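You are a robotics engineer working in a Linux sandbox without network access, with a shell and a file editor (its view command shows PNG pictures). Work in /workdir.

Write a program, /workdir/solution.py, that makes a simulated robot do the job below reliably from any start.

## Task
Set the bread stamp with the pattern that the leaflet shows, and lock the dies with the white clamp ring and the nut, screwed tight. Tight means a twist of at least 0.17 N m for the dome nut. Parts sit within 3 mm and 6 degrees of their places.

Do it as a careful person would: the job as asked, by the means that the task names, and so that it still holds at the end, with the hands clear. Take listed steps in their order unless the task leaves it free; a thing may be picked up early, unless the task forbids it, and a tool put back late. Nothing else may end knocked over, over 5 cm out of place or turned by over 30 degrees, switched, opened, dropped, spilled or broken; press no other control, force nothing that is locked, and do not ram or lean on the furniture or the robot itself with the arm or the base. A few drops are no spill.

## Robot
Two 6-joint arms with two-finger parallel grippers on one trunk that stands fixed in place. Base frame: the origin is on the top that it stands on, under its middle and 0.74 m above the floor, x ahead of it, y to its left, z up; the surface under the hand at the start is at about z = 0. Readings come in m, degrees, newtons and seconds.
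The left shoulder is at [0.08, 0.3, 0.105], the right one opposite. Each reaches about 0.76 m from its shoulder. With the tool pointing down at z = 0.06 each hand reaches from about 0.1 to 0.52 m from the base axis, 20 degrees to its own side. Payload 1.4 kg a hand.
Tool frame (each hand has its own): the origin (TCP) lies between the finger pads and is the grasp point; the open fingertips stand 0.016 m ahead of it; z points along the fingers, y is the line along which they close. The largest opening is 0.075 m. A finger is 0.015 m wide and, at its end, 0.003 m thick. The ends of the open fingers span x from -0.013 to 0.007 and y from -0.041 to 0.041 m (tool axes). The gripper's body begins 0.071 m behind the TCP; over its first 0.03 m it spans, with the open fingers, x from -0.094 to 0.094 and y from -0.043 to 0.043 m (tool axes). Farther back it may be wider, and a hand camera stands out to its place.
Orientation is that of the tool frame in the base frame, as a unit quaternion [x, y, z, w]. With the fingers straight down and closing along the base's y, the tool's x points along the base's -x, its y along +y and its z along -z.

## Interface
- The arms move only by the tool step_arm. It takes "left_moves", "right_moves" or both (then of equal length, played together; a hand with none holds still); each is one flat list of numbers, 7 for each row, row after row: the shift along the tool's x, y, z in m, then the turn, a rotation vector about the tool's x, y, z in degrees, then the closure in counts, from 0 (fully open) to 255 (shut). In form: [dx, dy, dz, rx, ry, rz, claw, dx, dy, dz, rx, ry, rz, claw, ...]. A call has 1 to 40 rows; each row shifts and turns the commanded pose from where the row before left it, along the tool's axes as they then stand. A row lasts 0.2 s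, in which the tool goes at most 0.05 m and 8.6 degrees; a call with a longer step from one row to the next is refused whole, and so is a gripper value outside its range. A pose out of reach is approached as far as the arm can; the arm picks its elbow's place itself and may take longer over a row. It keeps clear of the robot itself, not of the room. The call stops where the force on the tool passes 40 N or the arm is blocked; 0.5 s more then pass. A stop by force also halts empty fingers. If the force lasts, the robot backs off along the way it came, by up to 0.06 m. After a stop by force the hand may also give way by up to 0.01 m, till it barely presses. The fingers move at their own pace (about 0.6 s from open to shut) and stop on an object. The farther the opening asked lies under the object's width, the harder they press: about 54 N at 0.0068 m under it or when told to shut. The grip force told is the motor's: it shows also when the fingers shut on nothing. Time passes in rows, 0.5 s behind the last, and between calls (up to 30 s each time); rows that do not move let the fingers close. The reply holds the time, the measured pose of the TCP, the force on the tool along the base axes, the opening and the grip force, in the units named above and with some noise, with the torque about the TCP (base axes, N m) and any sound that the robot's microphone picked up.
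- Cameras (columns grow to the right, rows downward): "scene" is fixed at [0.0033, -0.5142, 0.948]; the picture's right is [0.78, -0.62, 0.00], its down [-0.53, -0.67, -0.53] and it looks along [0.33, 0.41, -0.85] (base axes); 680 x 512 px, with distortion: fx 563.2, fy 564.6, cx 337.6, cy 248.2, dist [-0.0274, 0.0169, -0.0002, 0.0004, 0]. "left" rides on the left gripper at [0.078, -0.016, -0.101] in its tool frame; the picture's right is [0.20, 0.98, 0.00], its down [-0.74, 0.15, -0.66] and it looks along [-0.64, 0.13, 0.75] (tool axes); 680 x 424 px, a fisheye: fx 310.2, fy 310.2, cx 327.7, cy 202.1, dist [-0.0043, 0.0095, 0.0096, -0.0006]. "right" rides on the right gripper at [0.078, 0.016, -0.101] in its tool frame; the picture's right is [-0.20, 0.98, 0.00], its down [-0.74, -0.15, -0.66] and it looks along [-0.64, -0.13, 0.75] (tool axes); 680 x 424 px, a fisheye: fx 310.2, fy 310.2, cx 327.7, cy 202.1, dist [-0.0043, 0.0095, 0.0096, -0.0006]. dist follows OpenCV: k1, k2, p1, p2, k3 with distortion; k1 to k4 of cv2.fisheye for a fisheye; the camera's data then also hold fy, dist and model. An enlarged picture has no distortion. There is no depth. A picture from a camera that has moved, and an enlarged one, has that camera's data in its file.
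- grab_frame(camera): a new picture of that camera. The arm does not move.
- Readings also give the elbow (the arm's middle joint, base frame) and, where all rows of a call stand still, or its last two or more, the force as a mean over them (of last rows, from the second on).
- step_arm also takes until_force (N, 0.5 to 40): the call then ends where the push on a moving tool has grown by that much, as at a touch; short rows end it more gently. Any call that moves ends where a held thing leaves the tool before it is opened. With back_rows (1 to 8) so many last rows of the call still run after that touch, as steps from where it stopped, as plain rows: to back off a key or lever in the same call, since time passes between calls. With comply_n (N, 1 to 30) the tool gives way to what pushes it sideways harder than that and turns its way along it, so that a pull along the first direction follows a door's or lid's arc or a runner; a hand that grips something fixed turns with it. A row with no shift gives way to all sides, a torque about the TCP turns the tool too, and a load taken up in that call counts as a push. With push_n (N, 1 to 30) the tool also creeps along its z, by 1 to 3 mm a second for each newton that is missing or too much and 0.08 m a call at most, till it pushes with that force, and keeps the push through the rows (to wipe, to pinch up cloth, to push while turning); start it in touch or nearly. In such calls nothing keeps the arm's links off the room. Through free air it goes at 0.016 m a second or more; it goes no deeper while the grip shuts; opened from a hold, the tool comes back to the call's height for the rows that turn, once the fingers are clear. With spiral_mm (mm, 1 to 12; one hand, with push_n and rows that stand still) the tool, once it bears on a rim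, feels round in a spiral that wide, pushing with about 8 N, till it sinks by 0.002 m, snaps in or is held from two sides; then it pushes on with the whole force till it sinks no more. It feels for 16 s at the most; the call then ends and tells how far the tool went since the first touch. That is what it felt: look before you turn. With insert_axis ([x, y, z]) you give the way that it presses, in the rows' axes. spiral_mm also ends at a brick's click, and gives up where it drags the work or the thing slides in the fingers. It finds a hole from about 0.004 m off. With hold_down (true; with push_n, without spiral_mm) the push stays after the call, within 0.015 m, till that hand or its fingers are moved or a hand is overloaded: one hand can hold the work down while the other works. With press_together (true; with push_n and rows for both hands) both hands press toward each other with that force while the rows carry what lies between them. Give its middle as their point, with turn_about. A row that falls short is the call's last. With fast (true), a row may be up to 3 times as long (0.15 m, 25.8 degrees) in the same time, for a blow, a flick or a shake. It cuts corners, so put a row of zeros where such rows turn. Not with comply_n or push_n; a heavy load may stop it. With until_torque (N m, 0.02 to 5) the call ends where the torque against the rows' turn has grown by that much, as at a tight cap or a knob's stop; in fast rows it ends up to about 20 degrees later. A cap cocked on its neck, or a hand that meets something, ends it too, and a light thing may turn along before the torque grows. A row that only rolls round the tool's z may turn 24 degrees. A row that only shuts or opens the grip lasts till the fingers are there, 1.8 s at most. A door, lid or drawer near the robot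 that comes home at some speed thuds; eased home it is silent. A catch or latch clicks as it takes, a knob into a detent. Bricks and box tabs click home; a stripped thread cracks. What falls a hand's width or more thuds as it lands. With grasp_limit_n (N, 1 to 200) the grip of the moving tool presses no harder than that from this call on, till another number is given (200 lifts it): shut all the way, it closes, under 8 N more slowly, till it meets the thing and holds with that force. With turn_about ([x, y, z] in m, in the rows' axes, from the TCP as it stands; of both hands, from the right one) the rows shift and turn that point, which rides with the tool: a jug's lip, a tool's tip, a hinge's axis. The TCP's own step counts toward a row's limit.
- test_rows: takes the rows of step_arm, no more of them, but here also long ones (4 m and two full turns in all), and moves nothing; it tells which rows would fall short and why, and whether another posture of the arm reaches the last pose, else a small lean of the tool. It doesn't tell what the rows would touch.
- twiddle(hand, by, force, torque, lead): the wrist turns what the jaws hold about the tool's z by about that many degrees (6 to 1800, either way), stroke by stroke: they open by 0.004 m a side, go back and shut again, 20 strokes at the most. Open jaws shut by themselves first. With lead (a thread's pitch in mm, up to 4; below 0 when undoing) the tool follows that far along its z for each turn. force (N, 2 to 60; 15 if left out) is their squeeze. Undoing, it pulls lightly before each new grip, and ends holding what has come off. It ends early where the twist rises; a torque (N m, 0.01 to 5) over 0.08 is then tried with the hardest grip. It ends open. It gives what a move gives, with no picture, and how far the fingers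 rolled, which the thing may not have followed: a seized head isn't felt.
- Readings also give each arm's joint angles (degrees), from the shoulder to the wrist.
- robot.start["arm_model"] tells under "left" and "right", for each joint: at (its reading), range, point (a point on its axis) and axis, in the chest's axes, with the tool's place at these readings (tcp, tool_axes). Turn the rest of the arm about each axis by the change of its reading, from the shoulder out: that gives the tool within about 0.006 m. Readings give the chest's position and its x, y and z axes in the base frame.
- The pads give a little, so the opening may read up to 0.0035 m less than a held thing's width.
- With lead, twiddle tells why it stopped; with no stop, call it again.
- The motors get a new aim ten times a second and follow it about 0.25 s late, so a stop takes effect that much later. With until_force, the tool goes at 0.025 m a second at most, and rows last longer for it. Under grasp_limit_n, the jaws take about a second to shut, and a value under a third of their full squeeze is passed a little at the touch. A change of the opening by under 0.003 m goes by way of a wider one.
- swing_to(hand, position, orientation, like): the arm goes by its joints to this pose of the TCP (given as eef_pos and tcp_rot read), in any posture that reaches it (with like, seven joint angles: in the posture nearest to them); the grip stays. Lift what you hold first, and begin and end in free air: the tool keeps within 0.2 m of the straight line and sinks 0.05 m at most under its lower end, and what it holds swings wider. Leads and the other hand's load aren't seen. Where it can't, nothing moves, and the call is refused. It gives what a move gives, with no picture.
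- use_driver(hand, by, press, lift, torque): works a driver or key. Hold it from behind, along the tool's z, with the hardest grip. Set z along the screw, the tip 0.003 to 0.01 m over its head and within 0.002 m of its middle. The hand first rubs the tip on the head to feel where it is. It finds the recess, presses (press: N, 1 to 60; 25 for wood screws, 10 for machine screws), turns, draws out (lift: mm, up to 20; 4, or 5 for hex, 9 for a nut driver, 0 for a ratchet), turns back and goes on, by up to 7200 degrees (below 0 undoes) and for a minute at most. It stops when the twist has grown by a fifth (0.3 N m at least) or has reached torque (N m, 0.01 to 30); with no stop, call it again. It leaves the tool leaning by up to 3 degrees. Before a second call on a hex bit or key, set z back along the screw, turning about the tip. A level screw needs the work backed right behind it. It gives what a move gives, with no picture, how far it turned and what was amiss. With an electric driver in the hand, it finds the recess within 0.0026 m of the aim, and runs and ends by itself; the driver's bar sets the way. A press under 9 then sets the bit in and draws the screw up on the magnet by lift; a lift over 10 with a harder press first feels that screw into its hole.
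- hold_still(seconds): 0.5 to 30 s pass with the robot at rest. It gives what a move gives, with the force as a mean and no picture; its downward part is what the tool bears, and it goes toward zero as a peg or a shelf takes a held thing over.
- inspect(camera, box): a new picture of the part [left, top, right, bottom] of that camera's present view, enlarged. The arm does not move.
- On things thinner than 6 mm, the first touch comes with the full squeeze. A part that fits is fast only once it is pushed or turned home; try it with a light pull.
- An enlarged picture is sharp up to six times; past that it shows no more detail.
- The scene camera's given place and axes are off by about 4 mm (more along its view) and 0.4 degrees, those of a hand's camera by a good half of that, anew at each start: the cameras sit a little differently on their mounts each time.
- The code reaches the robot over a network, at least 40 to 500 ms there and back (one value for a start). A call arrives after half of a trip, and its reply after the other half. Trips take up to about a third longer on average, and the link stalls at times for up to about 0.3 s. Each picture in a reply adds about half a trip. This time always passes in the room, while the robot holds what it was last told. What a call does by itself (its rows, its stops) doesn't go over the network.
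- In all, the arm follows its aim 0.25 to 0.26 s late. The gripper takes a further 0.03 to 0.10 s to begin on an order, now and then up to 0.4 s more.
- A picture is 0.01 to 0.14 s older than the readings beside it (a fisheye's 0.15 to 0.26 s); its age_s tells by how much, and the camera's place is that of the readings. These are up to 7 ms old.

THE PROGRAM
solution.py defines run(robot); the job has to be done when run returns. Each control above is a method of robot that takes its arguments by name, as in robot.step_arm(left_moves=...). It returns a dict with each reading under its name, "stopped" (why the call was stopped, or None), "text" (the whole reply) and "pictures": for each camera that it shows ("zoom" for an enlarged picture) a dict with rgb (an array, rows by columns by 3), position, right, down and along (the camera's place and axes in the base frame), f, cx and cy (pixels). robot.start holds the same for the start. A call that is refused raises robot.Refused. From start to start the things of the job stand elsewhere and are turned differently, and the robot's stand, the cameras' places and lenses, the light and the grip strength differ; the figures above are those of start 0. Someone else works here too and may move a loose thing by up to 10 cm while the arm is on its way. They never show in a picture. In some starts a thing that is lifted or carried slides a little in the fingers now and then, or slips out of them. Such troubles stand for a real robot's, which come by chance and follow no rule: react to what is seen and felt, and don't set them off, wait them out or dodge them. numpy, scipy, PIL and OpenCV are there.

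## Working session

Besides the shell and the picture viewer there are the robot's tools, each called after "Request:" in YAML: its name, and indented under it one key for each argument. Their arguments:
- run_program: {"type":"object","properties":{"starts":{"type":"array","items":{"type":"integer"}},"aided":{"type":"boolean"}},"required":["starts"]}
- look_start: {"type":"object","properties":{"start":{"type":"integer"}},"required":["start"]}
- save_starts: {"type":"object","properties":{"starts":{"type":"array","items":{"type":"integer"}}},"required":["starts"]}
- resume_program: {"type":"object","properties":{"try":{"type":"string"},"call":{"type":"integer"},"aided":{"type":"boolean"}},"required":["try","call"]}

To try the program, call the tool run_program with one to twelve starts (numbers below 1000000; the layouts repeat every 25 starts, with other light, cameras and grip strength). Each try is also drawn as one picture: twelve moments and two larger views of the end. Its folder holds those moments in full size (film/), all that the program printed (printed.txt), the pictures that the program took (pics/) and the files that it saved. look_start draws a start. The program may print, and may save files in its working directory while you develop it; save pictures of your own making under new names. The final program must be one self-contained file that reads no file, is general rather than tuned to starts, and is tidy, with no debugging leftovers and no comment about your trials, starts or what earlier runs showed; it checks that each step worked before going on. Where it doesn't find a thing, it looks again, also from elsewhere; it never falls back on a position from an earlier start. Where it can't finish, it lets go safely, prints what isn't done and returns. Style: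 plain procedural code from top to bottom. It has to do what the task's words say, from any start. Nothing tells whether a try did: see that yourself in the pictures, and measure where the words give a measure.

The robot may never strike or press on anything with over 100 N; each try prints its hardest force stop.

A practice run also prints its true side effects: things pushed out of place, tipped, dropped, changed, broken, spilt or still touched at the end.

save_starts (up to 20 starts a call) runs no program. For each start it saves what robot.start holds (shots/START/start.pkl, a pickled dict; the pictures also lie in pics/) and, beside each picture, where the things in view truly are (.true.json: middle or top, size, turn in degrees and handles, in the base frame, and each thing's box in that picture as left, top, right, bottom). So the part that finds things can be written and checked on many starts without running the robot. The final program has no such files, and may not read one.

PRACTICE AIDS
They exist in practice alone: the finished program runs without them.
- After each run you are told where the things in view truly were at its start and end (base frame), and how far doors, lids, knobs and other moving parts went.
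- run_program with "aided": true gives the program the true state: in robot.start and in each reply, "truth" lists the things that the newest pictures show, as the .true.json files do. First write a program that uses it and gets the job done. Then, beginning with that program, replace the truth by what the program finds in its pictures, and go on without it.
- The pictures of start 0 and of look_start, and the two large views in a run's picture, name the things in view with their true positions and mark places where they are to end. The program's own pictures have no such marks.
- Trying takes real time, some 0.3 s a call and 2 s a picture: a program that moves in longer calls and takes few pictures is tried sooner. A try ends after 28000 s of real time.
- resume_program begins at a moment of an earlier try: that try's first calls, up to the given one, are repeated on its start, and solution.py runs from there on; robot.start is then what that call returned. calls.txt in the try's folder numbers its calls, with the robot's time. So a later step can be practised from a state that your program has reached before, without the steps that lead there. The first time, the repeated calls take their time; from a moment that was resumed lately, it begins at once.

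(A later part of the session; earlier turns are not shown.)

```bash
cd /workdir && cat src/40_arm.py src/55_look.py
```

```text
# ---------------------------------------------------------------- the arms' geometry

LOWEST = np.array([-120, -60, 27, -86.3, -75, -113])
HIGHEST = np.array([120, 115, 168, 86.3, 75, 113])
TRUE_BEND = 84.5  # the wrist's bend is also kept under this angle when the error of its reading is added
RESERVE = 1.4  # degrees between these limits and the joints' ends
FRICTION = np.array([0.09, 0.3, 0.08, 0.45, 0.42, 0.52])  # degrees by which each joint stays behind its aim
FLANGE = spin(1, 180) @ shift(0.044, 0, 0.1663)
SHOULDER = np.eye(6)[1]


def links(foot, q):
    """Poses of the upper arm, the forearm, the wrist and the tool, for one or many sets of joint angles."""
    q = np.moveaxis(q, -1, 0)
    upper = shift(*foot) @ spin(2, q[0]) @ shift(0.02, 0, 0) @ spin(1, q[1])
    fore = upper @ shift(0, 0, 0.264) @ spin(1, q[2])
    wrist = fore @ shift(-0.06, 0, 0.245) @ spin(1, q[3] - 180) @ shift(0, 0, -0.074)
    return upper, fore, wrist, wrist @ spin(0, -q[4]) @ spin(2, -q[5]) @ FLANGE


def solve(foot, T):
    """Joint angles for one or many tool poses. Out of reach, the elbow comes out straight, beyond its limit."""
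    upper, fore, kink = 0.264, np.hypot(0.245, 0.06), np.arctan2(0.06, 0.245)
    wrist = T @ inv(FLANGE)
    x, y, z = np.moveaxis(wrist[..., :3, 3] - foot, -1, 0)
    swing = np.arctan2(y, x)
    R = np.moveaxis(spin(2, -np.degrees(swing)) @ wrist, (-2, -1), (0, 1))
    pitch = np.arctan2(R[0, 2], R[2, 2])
    out, up = np.hypot(x, y) - 0.02 + 0.074 * np.sin(pitch), z + 0.074 * np.cos(pitch)
    bend = np.arccos(np.clip((out ** 2 + up ** 2 - upper ** 2 - fore ** 2) / (2 * upper * fore), -1, 1))
    lean = np.arctan2(out, up) - np.arctan2(fore * np.sin(bend), upper + fore * np.cos(bend))
    return np.degrees(np.stack([swing, lean, bend + kink, pitch + np.pi - lean - bend - kink,
                                np.arcsin(np.clip(R[1, 2], -1, 1)), -np.arctan2(R[1, 0], R[1, 1])], -1))


def tool_at(arm, q):
    """Where the tool truly is at these readings, as far as the arm's error is known."""
    return links(arm["foot"] + arm["error"][6:] * MM, q + arm["error"][:6])[3]


def joints_for(arm, T):
    return solve(arm["foot"] + arm["error"][6:] * MM, T) - arm["error"][:6]


def joint_room(arm, q):
    return np.minimum(q - LOWEST, arm["highest"] - q).min(-1)


def posture(arm, T):
    """Like joints_for, but where a joint would pass its limit, the tool leans a little instead."""
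    q = joints_for(arm, T)
    for _ in range(5):
        leaning = tool_at(arm, q.clip(LOWEST, arm["highest"]))
        leaning[..., :3, 3] = T[..., :3, 3]
        q = joints_for(arm, leaning)
    return q.clip(LOWEST, arm["highest"])


def raised(arm, q, height):
    """The posture with the tool that much higher, by the shoulder alone: the other joints' friction stays out."""
    lever = norm(tool_at(arm, q)[..., :2, 3] - arm["foot"][:2], axis=-1, keepdims=True) - 0.02
    return q - SHOULDER * np.degrees(height / lever)


def error_at_home(arm):
    return (tool_at(arm, arm["home"]) - links(arm["foot"], arm["home"])[3])[:3, 3]


def calibrate(arm):
    """Fit the joints' zeros and the foot's place to all sightings of things that stand level at a known height."""
    q, seen, place, weight = (np.array(column) for column in zip(*arm["sightings"]))
    usual = np.array([0.7, 0.7, 0.7, 3, 2, 2, 30, 30, 12])

    def misfit(error):
        trial = dict(arm, error=error)
        T = tool_at(trial, q) @ arm["mount"] @ seen
        off = np.c_[(T - place)[:, :3, 3] / MM, turn_of(T @ inv(place))]
        return np.r_[(off * weight).ravel(), error_at_home(trial) / MM / [20, 20, 8], error / usual]

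    best = least_squares(misfit, arm["error"], loss="soft_l1", f_scale=2, x_scale=usual, max_nfev=20)
    arm.update(error=best.x, misfit=best.cost)


# ---------------------------------------------------------------- keeping clear

LINK_BALLS = 13  # so many of an arm's balls come before those of its hand


def balls(start, end, radius, count):
    """A chain of balls, given in mm: rows of x, y, z and radius."""
    return np.c_[np.linspace(start, end, count), np.full(count, radius)] * MM


def finger_balls(width):
    half, chains = width / 2 / MM, []
    for side in (1, -1):
        for tip, middle, root in ((4.5, 2, 0), (-4.5, -25, -68)):
            chains.append(balls((tip, side * (half + 1.5), 14.5), (middle, side * (half + 4), -10), 1.5, 5))
            chains[-1][:, 3] = np.linspace(1.5, 5, 5) * MM
            chains.append(balls((middle, side * (half + 4), -10), (root, side * (half + 19), -62), 0, 4)[1:])
            chains[-1][:, 3] = np.linspace(10, 22, 3) * MM
    return np.concatenate(chains)


def arm_balls(arm, q, width, load=()):
    """Balls that enclose the arm, for each of the postures: centres and radii."""
    camera = apply(arm["mount"], [0, 0, -0.015]) / MM
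    hand = [balls((-70, y, -85), (-8, y, -85), 25, 3) for y in (-28, 28)]
    hand += [balls((-44, 0, -115), (-44, 0, -190), 38, 3), balls((0, 0, -125), camera, 15, 5)]
    chains = [balls((0, 0, 60), (0, 0, 264), 48, 5), balls((-55, 0, 20), (-60, 0, 245), 42, 6),
              balls((70, 0, 0), (70, 0, 25), 44, 2), np.concatenate([*hand, finger_balls(width), *load])]
    frames = links(arm["foot"] + arm["error"][6:] * MM, np.atleast_2d(q) + arm["error"][:6])
    centres = [chain[:, :3] @ T[:, :3, :3].transpose(0, 2, 1) + T[:, None, :3, 3] for T, chain in zip(frames, chains)]
    return np.concatenate(centres, 1), np.concatenate(chains)[:, 3]


def corners(shape):
    return np.concatenate([body[end] for part in shape for body in part["solids"] for end in ("low", "high")])


def surroundings(job, ignore=None):
    """Shapes and poses of all that stands on the table."""
    found = [(MAST, np.eye(4))]
    if job["head"] is not None:
        found += [(SHAPES["head"][1:], job["head"]), (STAND, job["head"])]
    if job["leaflet"] is not None:
        found.append((LEAFLET_AND_WALL, job["leaflet"]))
    return found + [(SHAPES[part["kind"]], part["pose"]) for part in job["parts"]
                    if part is not ignore and part["state"] != "held"]


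def gap_to(things, centres, radii, enough=0.05):
    """For each set of balls, the least gap to any of the things."""
    gaps = np.full(centres.shape[:2], enough)
    radii = np.broadcast_to(radii, gaps.shape)
    for shape, T in things:
        local = apply(inv(T), centres)
        for body in (body for part in shape for body in part["solids"]):
            ends = np.r_[body["low"], body["high"]]
            rough = norm(local - local.clip(ends.min(0), ends.max(0)), axis=2)
            near = rough - radii < enough
            fine = (local[near] @ body["planes"][:, :3].T + body["planes"][:, 3]).max(1)
            fine = np.where(rough[near] > 0, np.maximum(fine, rough[near]), fine)
            gaps[near] = np.minimum(gaps[near], fine - radii[near])
    return gaps.min(1)


def clearance(job, arm, q, width, ignore=None, load=()):
    """For each posture, the least gap between the arm and the table, the things on it and the other arm."""
    centres, radii = arm_balls(arm, q, width, load)
    gap = np.minimum(gap_to(surroundings(job, ignore), centres, radii), (centres[..., 2] - radii).min(1))
    hand, size = centres[:, LINK_BALLS:], radii[LINK_BALLS:]
    for other in job["arms"]:
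        column = hand - other["foot"]
        column[..., 2] = column[..., 2].clip(0)
        gap = np.minimum(gap, (norm(column, axis=2) - size).min(1) - 0.08)
        if other is not arm:
            theirs, their_radii = arm_balls(other, other["q"], other["width"])
            big, their_big = radii > 0.02, their_radii > 0.004
            apart = cdist(centres[:, big].reshape(-1, 3), theirs[0, their_big]) - their_radii[their_big]
            gap = np.minimum(gap, (apart.min(1).reshape(len(centres), -1) - radii[big]).min(1) - 0.03)
    return gap


def along(stops, step):
    """Postures on straight lines through the stops, without the first; no joint changes by more than step."""
    legs = [np.linspace(a, b, 2 + int(abs(b - a).max() / step))[1:] for a, b in zip(stops, stops[1:])]
    return np.concatenate(legs)


def find_way(job, arm, goal):
    """Stops of a short way to the goal that keeps clear of everything, or None."""
    start, load, random = arm["q"], [], np.random.default_rng(0)
    if arm["held"] is not None:
        points = apply(arm["grip"], hull_of(arm["held"]["kind"]))
        load = [np.c_[points, np.zeros(len(points))]]
    at_start, at_goal = clearance(job, arm, [start, goal], arm["width"], load=load) - 2 * MM
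    ways = [[start, raised(arm, start, a), raised(arm, goal, b), goal]
            for a in (0, 0.03, 0.07, 0.12) for b in (0, 0.03, 0.07, 0.12)]
    for _ in range(300):
        first, last = raised(arm, start, random.uniform(0, 0.1)), raised(arm, goal, random.uniform(0, 0.1))
        aside = random.normal(size=6) * [12, 15, 20, 20, 15, 20] - 15 * SHOULDER
        ways.append([start, first + aside * random.uniform() ** 3, (first + last) / 2 + aside,
                     last + aside * random.uniform() ** 3, goal])
    least_room = min(0, joint_room(arm, start), joint_room(arm, goal))
    ways = [way for way in ways if joint_room(arm, np.array(way)).min() >= least_room]
    ways.sort(key=lambda way: norm(np.diff(way, axis=0) * [1, 1, 1, 0.6, 0.5, 0.3], axis=1).sum())
    for margin in (0.025, 0.012):
        for way in ways:
            path = along(way, 2.5)
            gone = np.cumsum(norm(np.diff(tool_at(arm, np.r_[[start], path])[:, :3, 3], axis=0), axis=1))
            needed = np.minimum(at_start + 0.25 * gone, at_goal + 0.25 * (gone[-1] - gone)).clip(None, margin)
            if all((clearance(job, arm, path[::every], arm["width"], load=load) >= needed[::every]).all()
                   for every in (5, 1)):
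                return way
    return None


MAST = [piece("grey", [prism(circle(50, 12), 0, 70), prism(circle(30, 12), 70, 1000)])]
MAST_BALLS = np.r_[balls((0, 0, 10), (0, 0, 40), 60, 2), balls((0, 0, 75), (-160, 0, 549), 25, 50),
                   balls((-160, 0, 549), (-160, 0, 690), 25, 15), balls((-121, -40, 679), (-121, 40, 679), 42, 5)]
TRAY_WALL = [piece("grey", [prism(rectangle(4, 66) + [62, 0], -74.5, -56)])]
STAND = sum((placed(TRAY_WALL, spin(2, side)) for side in (0, 90, 180, 270)),
            [piece("grey", [prism(rectangle(22, 22), -74.5, -9), prism(circle(56, 24), -9, 7.5)])])
LEAFLET_AND_WALL = [piece("grey", [solid(level(rectangle(220, 105), 0), level(rectangle(220, 28) + [0, 77], 272)),
                                   prism(rectangle(2000, 50) + [0, 150], 0, 1000)])]


# ---------------------------------------------------------------- looking

PERIOD = {"clamp ring": 22.5, "nut": 18}  # degrees after which a round part looks the same
FOUND = 0.5  # the share of a shape's edges that a picture has to show
MIDDLE = np.array([0, 0, 8 * MM])


def grey_of(picture):
    """The camera's colour cast, from the picture's greyer pixels."""
    rgb = picture["rgb"].reshape(-1, 3)[::7] + 1.0
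    tints = (rgb / rgb.mean(1, keepdims=True))[rgb.max(1) < 245]
    evenness = tints.min(1) / tints.max(1)
    return np.median(tints[evenness >= min(0.72, np.percentile(evenness, 70))], 0)


def around(centre, radius):
    return centre + radius * np.r_[np.eye(3), -np.eye(3)]


def eye_of(camera):
    return camera["pose"] if camera["name"] == "scene" else tool_at(camera, camera["q"]) @ camera["mount"]


def look(job, camera, points=None):
    """A whole picture, or an enlarged one of the points as far as they lie in view. An arm stands for its camera."""
    name, lens, box = camera["name"], camera["lens"], np.zeros((2, 2))
    if points is not None:
        pixels = project(lens, apply(inv(eye_of(camera)), points))
        box = np.array([pixels.min(0) - 6, pixels.max(0) + 6]).clip(0, np.array(lens["rgb"].shape[1::-1]) - 1)
    if (box[1] - box[0]).min() > 16:
        picture = job["robot"].inspect(camera=name, box=box.astype(int).ravel().tolist())["pictures"]["zoom"]
    else:
        picture = job["robot"].grab_frame(camera=name)["pictures"][name]
    view = make_view(picture, camera["grey"])
    if name != "scene":
        camera["told_mounts"].append(inv(links(camera["foot"], camera["q"])[3]) @ view["pose"])
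        camera["q"] = solve(camera["foot"], view["pose"] @ inv(np.mean(camera["told_mounts"][1:], 0)))
    return dict(view, pose=eye_of(camera))


def fingers_in_view(camera):
    return [] if camera["name"] == "scene" else [(finger_shape(camera["width"]), inv(camera["mount"]), 1.2 * MM)]


def shape_of(part):
    return sunk(SHAPES[part["kind"]]) if part["state"] == "set" and part["kind"] not in PERIOD else SHAPES[part["kind"]]


def blockers_near(job, camera, place, ignore=None):
    """What may hide a part at that place: the fingers, the head and the parts next to it."""
    things = [(SHAPES["head"], job["head"])]
    things += [(SHAPES[part["kind"]], part["pose"]) for part in job["parts"]
               if part is not ignore and part["state"] != "held" and norm(part["pose"][:3, 3] - place) < 0.08]
    return fingers_in_view(camera) + [(shape, inv(eye_of(camera)) @ T, 0.0) for shape, T in things]


def best_fit(view, shape, guesses, blockers, good=0.85, **options):
    best = guesses[0], 0.0
    for guess in guesses:
        best = max(best, fit(view, shape, guess, blockers, **options), key=lambda result: result[1])
        if best[1] > good:
            break
    return best


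def find_fingers(job, arm):
    """Measure how the camera sits on the hand, by the outline of the open fingers. Returns the share found, too."""
    view = look(job, arm, apply(tool_at(arm, arm["q"]), around([0, 0, -0.005], 0.05)))
    T, share = fit(view, finger_shape(arm["width"]), inv(arm["told_mounts"][-1]), (), (3 * MM, 0.2))
    trace_fit("fingers", view, finger_shape(arm["width"]), T, (), share, (arm["told_mounts"][-1] @ T)[:3, 3] / MM)
    return inv(T), share


def note_sighting(arm, seen, place, weight):
    """Use a thing's pose in the camera's frame to learn the arm's error."""
    others = [old for old in arm["sightings"]
              if abs(old[0] - arm["q"]).max() > 4 or norm((old[2] - place)[:3, 3]) > 0.02]
    arm["sightings"] = others + [(arm["q"], seen, place, weight)]
    calibrate(arm)


def seek_head(view, guess, blockers):
    """Fit the bare head from a guess that may be some centimetres off and turned any way."""
    guesses = [pose(guess[:3, :3], guess[:3, 3] * stretch) for stretch in np.geomspace(0.82, 1.22, 15)]
    slid = align(view, SHAPES["head"], guesses, blockers, 0.05)[0]
    return best_fit(view, SHAPES["head"], slid @ spin(2, np.arange(-30, 30, 7.5)), blockers, good=1)


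def see_head(job, arm, sure=True, learn=True):
    """The head's pose as this hand sees it, or None."""
    view = look(job, arm, apply(job["head"], level(circle(60 if sure else 100, 12), 5)))
    blockers, guess = fingers_in_view(arm), inv(view["pose"]) @ job["head"]
    if arm["held"] is not None:
        blockers.append((SHAPES[arm["held"]["kind"]], inv(arm["mount"]) @ arm["grip"], 1 * MM))
    on_head = [(shape_of(part), inv(job["head"]) @ part["pose"]) for part in job["parts"] if part["state"] == "set"]
    whole, shape = sum((placed(*thing) for thing in on_head), SHAPES["head"]), SHAPES["head"]
    T, share = fit(view, whole, guess, blockers, (0.005, 1.5))
    if not sure:
        T, share = seek_head(view, guess, blockers)
    elif share < 0.7:
        slid = align(view, shape, [guess], blockers, 0.015)[0]
        T, share = best_fit(view, whole, [T] + [slid @ spin(2, a) for a in (0, -6, 6)], blockers)
    blockers += [(other, T @ place, 0.5 * MM) for other, place in on_head]
    T, share = fit(view, shape, T, blockers, (0.003, 0.5), (5, 3))
    trace_fit("head", view, shape, T, blockers, share, offset(job["head"], view["pose"] @ T), tilt_of(view["pose"] @ T))
    if share < FOUND:
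        return None
    if learn:
        note_sighting(arm, T, job["head"], [0.8, 0.8, 1, 1.5, 1.5, 1])
    return eye_of(arm) @ T


def resting_poses(kind):
    """The ways in which the part can lie on a level surface, upright first."""
    if kind in PERIOD:
        ways = [(0, tilt) for tilt in ((0, 180, 90, 42) if kind == "nut" else (0, 90))]
    else:
        ways = [(0, 0), (0, 180), (180, 140)] + [(side, tilt) for side in (0, 120, -120) for tilt in (90, 116)]
    turns = [spin(1, tilt) @ spin(2, -side) @ shift(*-MIDDLE) for side, tilt in ways]
    return [on_table(kind, T) for T in turns]


def on_table(kind, T):
    return shift(0, 0, -lowest(kind, T)) @ T


def lowest(kind, T):
    return apply(T, hull_of(kind))[:, 2].min()


def grounded(eye, kind, T):
    """The pose T, slid along the line of sight till the part rests on the table."""
    ray = apply(T, MIDDLE) - eye[:3, 3]
    return shift(*ray * -lowest(kind, T) / ray[2]) @ T


def over_tray(job, T):
    return abs(apply(inv(job["head"]) @ T, MIDDLE)[:2]).max() < 0.07


def hull_of(kind):
    points = corners(SHAPES[kind])
    if kind == "nut":
        points = np.r_[points, level(circle(7, 12), 0), level(circle(9.4, 12), 18), level(circle(4, 12), 20)]
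    return points[ConvexHull(points).vertices]


def recognise(job, view, kind, place, blockers, reach, known=()):
    """The pose (camera frame) and share of a part that rests near the place, however it lies there."""
    shape, back, ways = SHAPES[kind], inv(view["pose"]), resting_poses(kind)
    headings = np.arange(0, PERIOD[kind], PERIOD[kind] / 3) if kind in PERIOD else np.arange(0, 360, 12)
    guesses = align(view, shape, back @ shift(*place) @ spin(2, headings) @ ways[0], blockers, reach)
    fits = [best_fit(view, shape, [back @ T for T in known] + guesses[:5], blockers)]
    if kind in job["fallen"] and (fits[0][1] < 0.85 or kind == "nut"):
        for way in ways:
            guesses = align(view, shape, back @ shift(*place) @ spin(2, np.arange(0, 360, 15)) @ way, blockers, reach)
            fits.append(best_fit(view, shape, guesses[:3], blockers, spread=(0.01, 8)))
    T, share = max(fits, key=lambda found: (found[1] - 0.25) * len(edge_points(view, shape, found[0], blockers, 6)[0]))
    if known and kind in PERIOD:
        turned = bearing((inv(back @ known[0]) @ T)[:, 0])
        T = T @ spin(2, wrap(turned, PERIOD[kind]) - turned)
    return T, share


def see_part(job, arm, part, reach):
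    """Measure a part that lies within reach (m) of where it was last seen. False if it is not there."""
    kind, middle = part["kind"], apply(part["pose"], MIDDLE)
    view = look(job, arm, around(middle, abs(hull_of(kind)).max() + reach))
    blockers = blockers_near(job, arm, middle, part)
    T, share = recognise(job, view, kind, (*middle[:2], lowest(kind, part["pose"])), blockers, reach, [part["pose"]])
    seen = view["pose"] @ T
    trace_fit(kind, view, SHAPES[kind], T, blockers, share, offset(part["pose"], seen), tilt_of(seen), lowest(kind, seen) / MM)
    if share < FOUND:
        return False
    trust = 0.4 if kind == "nut" else 1
    if abs(lowest(kind, seen)) < 4.5 * MM and not over_tray(job, seen):
        if tilt_of(seen) < 6:
            note_sighting(arm, T, shift(*seen[:2, 3], 0) @ spin(2, bearing(seen[:, 0])), [0, 0, trust, trust, trust, 0])
        else:
            note_sighting(arm, T, on_table(kind, seen), [0, 0, 0.4, 0, 0, 0])
    part["pose"] = eye_of(arm) @ T
    if tilt_of(seen) > 20 and lowest(kind, part["pose"]) < 0:
        part["pose"] = grounded(eye_of(arm), kind, part["pose"])
    return True


def see_held(job, arm):
    """Measure how the part sits between the fingers; if it is not as it was, with a wider view. False if not seen."""
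    if is_empty(arm):
        return False
    kind, shape = arm["held"]["kind"], SHAPES[arm["held"]["kind"]]
    middle, size = apply(held_pose(arm), MIDDLE), abs(hull_of(kind)).max()
    view, blockers, back = look(job, arm, around(middle, size + 0.008)), fingers_in_view(arm), inv(arm["mount"])
    guesses = list(back @ arm["grip"] @ spin(2, np.array([0, -1, 1]) * PERIOD.get(kind, 24) / 3))
    T, share = fit(view, shape, guesses[0], blockers, (0.002, 1.5), (8, 5, 3))
    slipped = [back @ PADS @ spin(1, pitch) @ inv(PADS) @ arm["grip"] @ spin(2, heading)
               for pitch in (0, -12, 12, -25, 25, -40, 40) for heading in (0, -7, 7, -15, 15, -25, 25, -40, 40)]
    for enough, reach, spread in ((0.78, 0, (0.003, 3)), (0.72, 0.01, (0.005, 6)), (0.56, 0.025, (0.008, 12))):
        if share > enough:
            break
        if reach > 0.01:
            view = look(job, arm, around(middle, size + reach))
        if reach:
            guesses = [T] + align(view, shape, slipped, blockers, reach)[:8]
        other, other_share = best_fit(view, shape, guesses, blockers, good=0.8, spread=spread)
        if other_share > share + 0.1 * ramp(norm(turn_of(other @ inv(T))), 5, 20):
            T, share = other, other_share
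    trace_fit("held " + kind, view, shape, T, blockers, share, (arm["mount"] @ T - arm["grip"])[:3, 3] / MM, turn_of(arm["mount"] @ T @ inv(arm["grip"])))
    if share > FOUND:
        arm["grip"] = arm["mount"] @ T
    return share > FOUND


def see_on_head(job, arm, part):
    """The head's pose and the part's pose in the head's frame, as this hand sees them; None for what is not seen."""
    head = see_head(job, arm)
    if head is None:
        return None, None
    kind, expected = part["kind"], head @ inv(job["head"]) @ part["pose"]
    view = look(job, arm, around(apply(expected, MIDDLE), abs(hull_of(kind)).max() + 0.008))
    blockers = blockers_near(job, arm, expected[:3, 3], part)
    guesses = inv(view["pose"]) @ expected @ spin(2, np.array([0, -1, 1]) * PERIOD.get(kind, 9) / 3)
    T, share = best_fit(view, shape_of(part), guesses, blockers, spread=(0.002, 2))
    seen = inv(head) @ view["pose"] @ T
    trace_fit("set " + kind, view, shape_of(part), T, blockers, share, offset(inv(head) @ expected, seen), tilt_of(seen))
    return head, seen if share > FOUND else None


def go_and_face(job, arm, target, distance, facing=UP, avoid=()):
    """Bring the hand's camera to a clear view of the target, from about that distance and side.

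    avoid lists postures that were tried before. False if the arm finds no such place.
    """
    make_room_for(job, arm)
    random, count = np.random.default_rng(len(avoid)), 2500
    lean, sway, roll, stretch = random.uniform([-30, -45, -90, 1], [100, 45, 90, 2], (count, 4)).T
    ray = unit(np.array([0.02, 0, 0.016]) - arm["mount"][:3, 3])
    tools = spin(2, bearing(target - arm["foot"])) @ spin(1, -lean) @ spin(0, sway) @ spin(2, roll) @ spin(1, 180)
    sight = tools[:, :3, :3] @ ray
    tools[:, :3, 3] = target - sight * (distance * stretch)[:, None] - tools[:, :3, :3] @ arm["mount"][:3, 3]
    q = joints_for(arm, tools)
    cost = 4 * (sight @ facing) + 2 * stretch + abs(q - arm["q"]).sum(1) / 300
    cost += sum(3 * ramp(abs(q - old).max(1), 70, 0) for old in avoid)
    best = [i for i in np.argsort(cost) if joint_room(arm, q[i]) > 2][:400]
    if not best:
        return False
    if arm["asked_width"] < FULL_WIDTH:
        set_fingers(job, arm, FULL_WIDTH)
    clear = np.array(best)[clearance(job, arm, q[best], FULL_WIDTH) > (0.025 if arm["sightings"] else 0.049)]
    return any(travel(job, arm, q[i]) for i in clear[:3])
```

```bash
cd /workdir && cat src/10_base.py src/50_motion.py src/90_run.py && cat dev/eD.py dev/eE.py dev/sv.py dev/trace.py
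```

```text
import cv2
import numpy as np
from scipy.optimize import least_squares
from scipy.spatial import ConvexHull
from scipy.spatial.distance import cdist
from scipy.spatial.transform import Rotation

MM = 0.001
UP = np.array([0, 0, 1.0])
inv = np.linalg.inv
norm = np.linalg.norm


# ---------------------------------------------------------------- poses (4 x 4 matrices, angles in degrees)

def pose(rotation=np.eye(3), position=(0, 0, 0)):
    T = np.eye(4)
    T[:3, :3], T[:3, 3] = rotation, position
    return T


def shift(x, y, z):
    return pose(position=(x, y, z))


def turn(x, y, z):
    return pose(cv2.Rodrigues(np.radians([float(x), float(y), float(z)]))[0])


def spin(axis, degrees):
    """Turns about x, y or z (axis 0, 1 or 2), one for each of the angles."""
    T = np.zeros(np.shape(degrees) + (4, 4)) + np.eye(4)
    i, j, a = (axis + 1) % 3, (axis + 2) % 3, np.radians(degrees)
    T[..., i, i], T[..., j, j], T[..., j, i], T[..., i, j] = np.cos(a), np.cos(a), np.sin(a), -np.sin(a)
    return T


def turn_of(T):
    return Rotation.from_matrix(T[..., :3, :3]).as_rotvec(degrees=True)


def turn_onto(a, b):
    """The shortest turn that takes direction a to direction b."""
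    axis = np.cross(a, b)
    return turn(*axis / (norm(axis) + 1e-12) * np.degrees(np.arctan2(norm(axis), np.dot(a, b))))


def apply(T, points):
    return np.asarray(points, float) @ T[:3, :3].T + T[:3, 3]


def unit(v):
    return v / (norm(v, axis=-1, keepdims=True) + 1e-12)


def wrap(angle, period=360):
    return (angle + period / 2) % period - period / 2


def bearing(v):
    return np.degrees(np.arctan2(v[1], v[0]))


def tilt_of(T):
    return np.degrees(np.arccos(np.clip(T[..., 2, 2], -1, 1)))


def ramp(x, zero, one):
    return np.clip((x - zero) / (one - zero), 0, 1)


# ---------------------------------------------------------------- moving

FULL_WIDTH = 0.0749
PARKED = np.array([0.0, -25, 105, 77, 0, 0])
JOINT_ZERO = np.array([0, 0, 0, 0, 90, 0])


def take_readings(job, reply):
    """Keep the arms' state. The joint angles come rounded; the tool's position tells their finer part."""
    for arm in job["arms"]:
        name = arm["name"]
        q = (np.delete(reply[name + "_joint angles"], 2) - JOINT_ZERO) * arm["mirror"]
        here, *moved = links(arm["foot"], q + np.eye(7, 6, -1) * 0.1)[3][:, :3, 3]
        effect = (moved - here) / (0.1 * MM)
        q = q + effect @ np.linalg.solve(effect.T @ effect + 6 * np.eye(3), (reply[name + "_eef_pos"] - here) / MM)
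        arm.update(q=q, width=reply[name + "_width"], force=np.array(reply[name + "_wrist_force"]),
                   moment=np.array(reply[name + "_moment"]))


def set_aim(job, arm, q):
    """Give the arm an aim close by in absolute terms, so that the rows that follow start from a known one."""
    T = links(arm["foot"], q)[3]
    try:
        reply = job["robot"].swing_to(hand=arm["name"], position=T[:3, 3].tolist(),
                                      orientation=Rotation.from_matrix(T[:3, :3]).as_quat().tolist(),
                                      like=np.insert(q * arm["mirror"] + JOINT_ZERO, 2, 0).tolist())
    except job["robot"].Refused:
        trace("set_aim refused")
        return
    take_readings(job, reply)
    arm["aim"] = q


def drive(job, arm, path, width=None, **options):
    """Send one row for each posture, with the fingers set to width if it is given. False if the arm was stopped."""
    if width is not None:
        arm["asked_width"] = width
    claw = round(255 * ramp(arm["asked_width"], FULL_WIDTH, 0))
    path = [q for pair in zip([arm["aim"], *path], path) for q in paced(arm, pair, 0.045)]
    for first in range(0, len(path), 40):
        sent, rows = links(arm["foot"], arm["aim"])[3], []
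        for T in links(arm["foot"], np.array(path[first:first + 40]))[3]:
            row = np.r_[(inv(sent) @ T)[:3, 3].round(4), turn_of(inv(sent) @ T).round(2)]
            sent, rows = sent @ shift(*row[:3]) @ turn(*row[3:]), rows + row.tolist() + [claw]
        reply = job["robot"].step_arm(**{arm["name"] + "_moves": rows}, **options)
        take_readings(job, reply)
        arm["aim"] = solve(arm["foot"], sent)
        trace_move(arm, reply, len(rows) // 7)
        if reply["stopped"] or "as far as the arm can" in reply["text"]:
            arm["aim"] = arm["q"]
            set_aim(job, arm, arm["q"].clip(LOWEST - RESERVE / 2, arm["highest"] + RESERVE / 2))
            return False
    return True


def paced(arm, stops, pace):
    """Postures through the stops, spaced so that the tool goes pace (m) and 8 degrees a row at the most."""
    fine = np.r_[[stops[0]], along(stops, 0.25)]
    poses = links(arm["foot"], fine)[3]
    steps = inv(poses[:-1]) @ poses[1:]
    lengths = np.maximum(norm(steps[:, :3, 3], axis=1) / pace, norm(turn_of(steps), axis=1) / 8)
    rows = np.r_[0, np.cumsum(lengths + 1e-9)]
    marks = np.linspace(0, rows[-1], int(rows[-1]) + 2)[1:]
    return list(np.stack([np.interp(marks, rows, angles) for angles in fine.T], 1))


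def eased(arm):
    """An aim that keeps the arm where it is: nearer the middle of the joints' play, so that they do not creep."""
    return arm["q"] + (arm["aim"] - arm["q"]) * [0.4, 0.4, 1, 0.3, 0.3, 0.3]


def glide(job, arm, goal, pace=0.01, **options):
    """A short move straight to the goal."""
    goal = np.where(goal == arm["q"], eased(arm), goal + FRICTION * np.clip((goal - arm["q"]) / 0.3, -1, 1))
    return drive(job, arm, paced(arm, [arm["aim"], goal], pace) + [goal], **options)


def travel(job, arm, goal):
    """Go round whatever is in the way. False if there is no way, or the arm did not get there."""
    way = find_way(job, arm, goal)
    if way is None or not drive(job, arm, paced(arm, [arm["aim"], *way[1:]], 0.035)):
        trace("travel failed", way is None)
        return False
    set_aim(job, arm, goal)
    return abs(arm["q"] - goal).max() < 4


def park(job, arm):
    return abs(arm["q"] - PARKED).max() < 4 or travel(job, arm, PARKED)


def make_room_for(job, arm):
    for other in job["arms"]:
        if other is not arm:
            park(job, other)


def lift(job, arm, height):
    return glide(job, arm, raised(arm, arm["q"], height))


def set_fingers(job, arm, width, **options):
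    return drive(job, arm, [arm["aim"]], width, **options)


def is_empty(arm):
    return arm["width"] < 4 * MM


def offset(T, goal):
    """How far the goal lies from T: x, y, z in mm and the turn about the vertical in degrees."""
    return np.r_[(goal - T)[:3, 3] / MM, turn_of(goal @ inv(T))[2]]


def settle(job, arm, point, goal, tolerance):
    """Nudge the joints against their friction till point (a pose in the tool's frame) stands at the goal."""
    for attempt in range(8):
        here = tool_at(arm, arm["q"]) @ point
        off = offset(here, goal)
        trace("  settle", off)
        if max(norm(off[:2]), abs(off[2]) / 2, abs(off[3]) / 2) < tolerance / MM * (1 + attempt / 8):
            return True
        willing = np.array([0, 1, tool_at(arm, arm["q"])[2, 2] > -0.8, 1, 1, 1])
        nudged = tool_at(arm, arm["q"] + np.diag(0.1 * willing)) @ point
        effect = np.array([offset(here, T) / 0.1 for T in nudged]).T
        change = np.linalg.solve(effect.T @ effect + 0.2 * np.eye(6), effect.T @ off)
        way = np.sign(change) * (abs(change) * norm(effect * [[1], [1], [0.5], [0.5]], axis=0) > 0.5 * tolerance / MM)
        lead = np.clip(way * (arm["aim"] - arm["q"]), 0.7 * FRICTION, 1.5 * FRICTION) + 0.85 * abs(change).clip(0, 2.5)
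        aim = np.where(way, arm["q"] + way * lead, eased(arm))
        if not drive(job, arm, [aim.clip(LOWEST - RESERVE, arm["highest"] + RESERVE)]):
            break
    return False


# ---------------------------------------------------------------- the job

def new_camera(start, name):
    grey = grey_of(start["pictures"][name])
    lens = make_view(start["pictures"][name], grey)
    return dict(name=name, grey=grey, lens=lens, pose=lens["pose"])


def new_arm(start, name):
    camera = new_camera(start, name)
    read = pose(Rotation.from_quat(start[name + "_tcp_rot"]).as_matrix(), start[name + "_eef_pos"])
    foot, mount = np.array([0.06, 0.3 if name == "left" else -0.3, 0.105]), inv(read) @ camera["pose"]
    q, width = solve(foot, read), start[name + "_width"]
    return dict(camera, foot=foot, mirror=np.array([-1, 1, 1, 1, -1, -1]) if name == "left" else 1, told_mounts=[mount],
                mount=mount, error=np.zeros(9), sightings=[], home=q, q=q, aim=q, width=width, asked_width=width,
                highest=HIGHEST.copy(), held=None, grip=None, failed=[])


def assemble(job):
    """Do the job. Returns what is left undone, or None."""
    if not find_head_and_leaflet(job):
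        return "nothing is set: the stamp head or the leaflet was not found"
    if not all(learn_arm(job, arm) for arm in job["arms"]):
        return "nothing is set: a hand's camera could not make out the stamp head"
    locate_head(job)
    steps = read_steps(job)
    if steps is None:
        return "nothing is set: the leaflet could not be read"
    search(job, {**{kind: max(2, job["printed"][:6].count(kind)) for kind in DIES}, "clamp ring": 1, "nut": 1})
    trace("SURVEY", job["head"][:3, 3] / MM, bearing(job["head"][:, 0]), job["leaflet"][:3, 3] / MM, len(job["parts"]))
    for index, (kind, pocket) in enumerate(steps):
        part = set_part(job, kind, pocket)
        if part is None:
            return "not set: " + ", ".join(kind for kind, _ in steps[index:])
    for _ in range(4):
        if screw_down(job, part):
            return None
        if not is_seated(job, nearest_arm(job, job["head"][:3, 3]), part, inv(job["head"]) @ part["pose"]):
            part = set_part(job, "nut", None)
            if part is None:
                return "the nut is not on the stud"
    return "the nut is not tight"


def withdraw(job, arm):
    """Let go of whatever the hand has, and take it well clear of the work."""
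    if arm["held"] is not None:
        put_down(job, arm, None)
    elif arm["asked_width"] == 0:
        set_fingers(job, arm, NUT_OPENING)
        lift(job, arm, 0.04)
    park(job, arm)


def run(robot):
    robot = trace_robot(robot)
    start = robot.start
    arms = [new_arm(start, "left"), new_arm(start, "right")]
    job = dict(robot=robot, arms=arms, scene=new_camera(start, "scene"), head=None, leaflet=None, leaflet_score=0,
               printed=[None] * 9, parts=[], fallen=set(), mirages=[], table=[arm["foot"][:2] for arm in arms])
    try:
        undone = assemble(job)
    except robot.Refused as refusal:
        undone = f"the stamp is unfinished, because the robot refused a move ({refusal})"
    for arm in arms:
        try:
            withdraw(job, arm)
        except robot.Refused:
            undone = undone or f"the {arm['name']} hand is not drawn back"
    trace("END", undone)
    print(f"Not done: {undone}." if undone else "The dies are set and locked, and the nut is tight.")


def set_part(job, kind, pocket):
    trace("PARTS", repr([(p["kind"], (p["pose"][:2, 3] * 1000).round().tolist()) for p in job["parts"]]))
    return None


def set_part(job, kind, pocket):
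    trace("PARTS", repr([(p["kind"], (p["pose"][:2, 3] * 1000).round().tolist()) for p in job["parts"]]))
    return None


_fl, _fh, _scan = find_leaflet, find_head, scan
def find_leaflet(job, camera):
    if camera["name"] != "scene": _fl(job, camera)
def find_head(job, camera):
    if camera["name"] != "scene": _fh(job, camera)
def scan(job, camera, wanted):
    if camera["name"] != "scene": _scan(job, camera, wanted)
from lib import *
import re
for d in sorted(glob.glob(f'/workdir/runs/{sys.argv[1]}_*')):
    s=int(d.split('start')[1]); t=open(d+'/out.txt').read(); m=re.search(r'(\d+)s\] SURVEY \[([^\]]*)\] (\S+) \[([^\]]*)\] (\d+)',t)
    t0=t[:m.start()] if m else t
    sc=lambda tag:','.join(re.findall(r'fit#\d+ '+tag+r' (\S+)',t0)).replace('0.','.')
    o=f"{s} L {sc('leaflet')} P {sc('page')} F {sc('find head')} H {sc('head')}"
    if m:
        j=true_job(s%25); h=np.array(m.group(2).split(),float); l=np.array(m.group(4).split(),float)
        o+=f" | {m.group(1)}s yaw {wrap(float(m.group(3))-bearing(j['head'][:,0])):.0f} head {norm(h[:2]-j['head'][:2,3]*1000):.0f} leaf {(j['leaflet'][:2,:2].T@(l[:2]-j['leaflet'][:2,3]*1000)).round().astype(int).tolist()} n {m.group(5)}"
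        p=re.search(r'PARTS (.*)',t)
        if p: o+=' worst %d'%max(min(norm(q['pose'][:2,3]*1000-xy) for q in j['parts'] if q['kind']==k) for k,xy in eval(p.group(1)))
    else: o+=' '+t.strip().split('\n')[-1]
    print(o, 'tf',t.count('travel failed'))
import sys,time,pickle,os,cv2,numpy as np
np.set_printoptions(precision=1,suppress=True,linewidth=200)
TR=dict(f=open('out.txt','w'),n=0,t=0,t0=time.time(),calls=0,fits=open('fits.pkl','wb'),log=open('calls.pkl','wb'))
def trace(*a):
    print(f"[{TR['calls']} {TR['t']:.0f}s]",*[round(float(x),2) if isinstance(x,(float,np.floating)) else x for x in a],file=TR['f'],flush=True)
def trace_move(arm,reply,n):
    if reply['stopped'] or abs(arm['q']-arm['aim']).max()>3 or 'sound' in reply['text'].lower():
        trace('  MOVE',arm['name'],n,reply['stopped'],'dq',arm['q']-arm['aim'],'q',arm['q'],'F',arm['force'],[l for l in reply['text'].split('\n') if not l.startswith(('left_','right_','chest','time','left joints','right joints'))])
def trace_fit(tag,view,shape,T,blockers,share,*more):
    TR['n']+=1
    trace(f" fit#{TR['n']}",tag,share,*more)
    im=view['rgb'][:,:,::-1].clip(0,255).astype(np.uint8).copy()
    pickle.dump(dict(n=TR['n'],tag=tag,T=T,shape=shape,blockers=blockers,share=share,call=view.get('call'),view={k:v for k,v in view.items() if np.size(v)<100}),TR['fits']); TR['fits'].flush()
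    for u in project(view,apply(T,edge_points(view,shape,T,blockers,6)[0])): cv2.circle(im,tuple(np.round(u*16).astype(int)),16,(255,255,0),-1,cv2.LINE_AA,4)
    cv2.putText(im,f"{TR['n']} {tag} {share:.2f}",(5,25),0,.8,(255,0,255),2)
    cv2.imwrite(f"f{TR['n']:03d}.jpg",im)
def trace_robot(robot):
    class R:
        def __getattr__(s,k):
            f=getattr(robot,k)
            if k in('start','Refused'): return f
            def g(**kw):
                TR['calls']+=1
                r=f(**kw); TR['t']=r.get('time',TR['t']); TR['last']=r
                for p in (r.get('pictures') or {}).values(): p['call']=TR['calls']
                pickle.dump((TR['calls'],k,kw,{a:b for a,b in r.items() if a!='pictures'},{n:{a:b for a,b in p.items() if a!='rgb'} for n,p in (r.get('pictures') or {}).items()}),TR['log']); TR['log'].flush()
                if r.get('truth'): TR['truth']=r['truth']
                return r
            return g
    return R()
def trace_truth(name,near=None):
    T=TR.get('truth') or []
    T=T['things'] if isinstance(T,dict) else T
    trace('   truth',[(t['centre'],t['yaw'],t['tilt']) for t in T if name in t['name'] and (near is None or np.linalg.norm(np.array(t['centre'])-near)<.06)])
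```

```bash
cd /workdir && cat dev/lib.py dev/ed.py build.sh; grep -n "agree_on_origin" -A16 dev/snap/src_021/60_survey.py | head -40
```

```text
import glob,os,json,pickle,time,sys
def trace(*a,**k): pass
trace_fit=trace_move=trace_truth=trace
for f in sorted(glob.glob('/workdir/src/*.py')): exec(compile(open(f).read(),f,'exec'))
np.set_printoptions(precision=1,suppress=True,linewidth=200)
def truth(s):
    T={}
    for s2 in (s%25,s%25+25):
        for c in ['scene','right','left']:
            if s2<40:
                for t in json.load(open(f'/workdir/shots/{s2}/pics/000_{c}.true.json'))['things']: T[(t['name'],tuple(t['centre']))]=t
    return list(T.values())
def dev_arm(start,name):
    p=start['pictures'][name]; grey=grey_of(p); lens=make_view(p,grey)
    read=pose(Rotation.from_quat(start[name+'_tcp_rot']).as_matrix(),start[name+'_eef_pos']); foot=np.array([.06,.3 if name=='left' else -.3,.105])
    q=solve(foot,read); M=inv(read)@lens['pose']
    return dict(name=name,foot=foot,lens=lens,grey=grey,told_mounts=[M],mount=M,error=np.zeros(9),sightings=[],home=q,q=q,aim=q,width=FULL_WIDTH,asked_width=FULL_WIDTH,highest=HIGHEST.copy(),held=None,grip=None,failed=[])
def true_job(s):
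    st=pickle.load(open(f'/workdir/shots/{s}/start.pkl','rb'))
    job=dict(arms=[dev_arm(st,n) for n in('left','right')],parts=[],start=st)
    for t in truth(s):
        P=shift(*t['centre'][:2],0)@spin(2,t['yaw'])
        if 'head' in t['name']: job['head']=P@shift(0,0,HEAD_HEIGHT)
        elif 'leaflet' in t['name']: job['leaflet']=P
        else: job['parts'].append(dict(kind=t['name'].replace('dome ',''),pose=P@shift(.0044*('die' in t['name']),0,0),state='loose',failed=[]))
    job['table']=[p['pose'][:2,3] for p in job['parts']]+[a['foot'][:2] for a in job['arms']]+[job['leaflet'][:2,3]]
    return job
def stream(path):
    f=open(path,'rb'); C=[]
    while True:
        try: C.append(pickle.load(f))
        except Exception: return C
def calls(run): return stream(f'/workdir/runs/{run}/calls.pkl')
_IDX={}
def fits(run):
    F=stream(f'/workdir/runs/{run}/fits.pkl')
    for f in F:
        f['run']=run
        for b in f['blockers']:
            for p in b[0]: p.setdefault('domes',())
    return F
def view_of(f):
    run=f['run']; d=f'/workdir/runs/{run}/pics/'
    if run not in _IDX:
        _IDX[run]=[(j[:-5],json.load(open(j))) for j in sorted(glob.glob(d+'*.json')) if 'true' not in j]
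        _IDX[run,'g']={c:grey_of(dict(rgb=cv2.imread(d+f'000_{c}.png')[:,:,::-1])) for c in('scene','left','right')}
    v=f['view']
    name,j=min(_IDX[run],key=lambda e:abs(e[1]['f']-v['f'])+abs(e[1]['cx']-v['cx'])+abs(e[1]['cy']-v['cy'])+1000*norm(np.array(e[1]['position'])-v['position']))
    rgb=cv2.imread(name+'.png')[:,:,::-1]
    grey=v.get('cast',_IDX[run,'g']['scene' if v['position'][2]>.7 else 'right'])
    return dict(make_view(dict(v,rgb=rgb),grey),pose=v['pose'])
def draw(view,shape,T,blockers,text=''):
    im=view['rgb'][:,:,::-1].clip(0,255).astype(np.uint8).copy()
    P,A,O=edge_points(view,shape,T,blockers,5)
    if len(P):
        n,off,w=edge_matches(view,shape,T,P,A,O,3); t=(w/(1+(off/1.08)**2)**2).max(1)
        for u,k in zip(project(view,apply(T,P)),t): cv2.circle(im,tuple(np.round(u*16).astype(int)),20,(255,255,0) if k>.12 else (255,0,255),-1,cv2.LINE_AA,4)
    cv2.putText(im,text,(5,25),0,.8,(255,0,255),2); return im
def sheet(I,size=400,cols=4):
    I=[cv2.resize(i,None,fx=size/max(i.shape),fy=size/max(i.shape),interpolation=cv2.INTER_AREA) for i in I]
    I=[np.pad(i,((0,size-i.shape[0]),(0,size-i.shape[1]),(0,0))) for i in I]
    while len(I)%cols: I.append(I[0]*0)
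    cv2.imwrite('/workdir/dev/a.jpg',np.vstack([np.hstack(I[i:i+cols]) for i in range(0,len(I),cols)]))
import glob,re
def sub(a,b):
    hits=[f for f in glob.glob('/workdir/src/*.py') for _ in range(open(f).read().count(a))]
    if len(hits)!=1: print('!! SUB FAILED',len(hits),a[:70]); return
    s=open(hits[0]).read(); open(hits[0],'w').write(s.replace(a,b))
def put(code,name=None):
    """replace a top-level function by code ('' deletes it)"""
    name=name or re.match(r'\s*def (\w+)',code).group(1)
    for f in glob.glob('/workdir/src/*.py'):
        s=open(f).read(); m=re.search(r'^def '+name+r'\(.*?(?=^\S|\Z)',s,re.S|re.M)
        if m:
            open(f,'w').write(s[:m.start()]+(code.strip('\n')+'\n\n\n' if code else '')+s[m.end():]); return
    print('!! PUT FAILED',name)
#!/bin/bash
# build.sh dev | final
cd /workdir
if [ "$1" = final ]; then cat src/*.py | grep -vE '^\s*(trace(_fit|_move)?\(|robot = trace_robot)' > solution.py
else cat dev/trace.py src/*.py $2 > solution.py; fi
python -m py_compile solution.py && wc -l solution.py
210:def agree_on_origin(job):
211-    """The arms know better than the scene camera where the base is: move all that is known to suit them."""
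212-    change = shift(*-np.mean([error_at_home(arm)[:2] for arm in job["arms"]], 0), 0)
213-    job.update(head=change @ job["head"], leaflet=change @ job["leaflet"])
214-    job["scene"]["pose"] = change @ job["scene"]["pose"]
215-    for arm in job["arms"]:
216-        arm["sightings"] = [(q, seen, change @ place, weight) for q, seen, place, weight in arm["sightings"]]
217-        calibrate(arm)
218-    job["table"] += [job["head"][:2, 3], job["leaflet"][:2, 3]]
219-
220-
221-def read_steps(job):
222-    """What goes where, in the leaflet's order: (kind, pocket) for the dies, then clamp ring and nut. Or None."""
223-    tried = []
224-    for arm in job["arms"] * 3:
225-        if None in job["printed"]:
226-            page = job["leaflet"] @ SHEET
```

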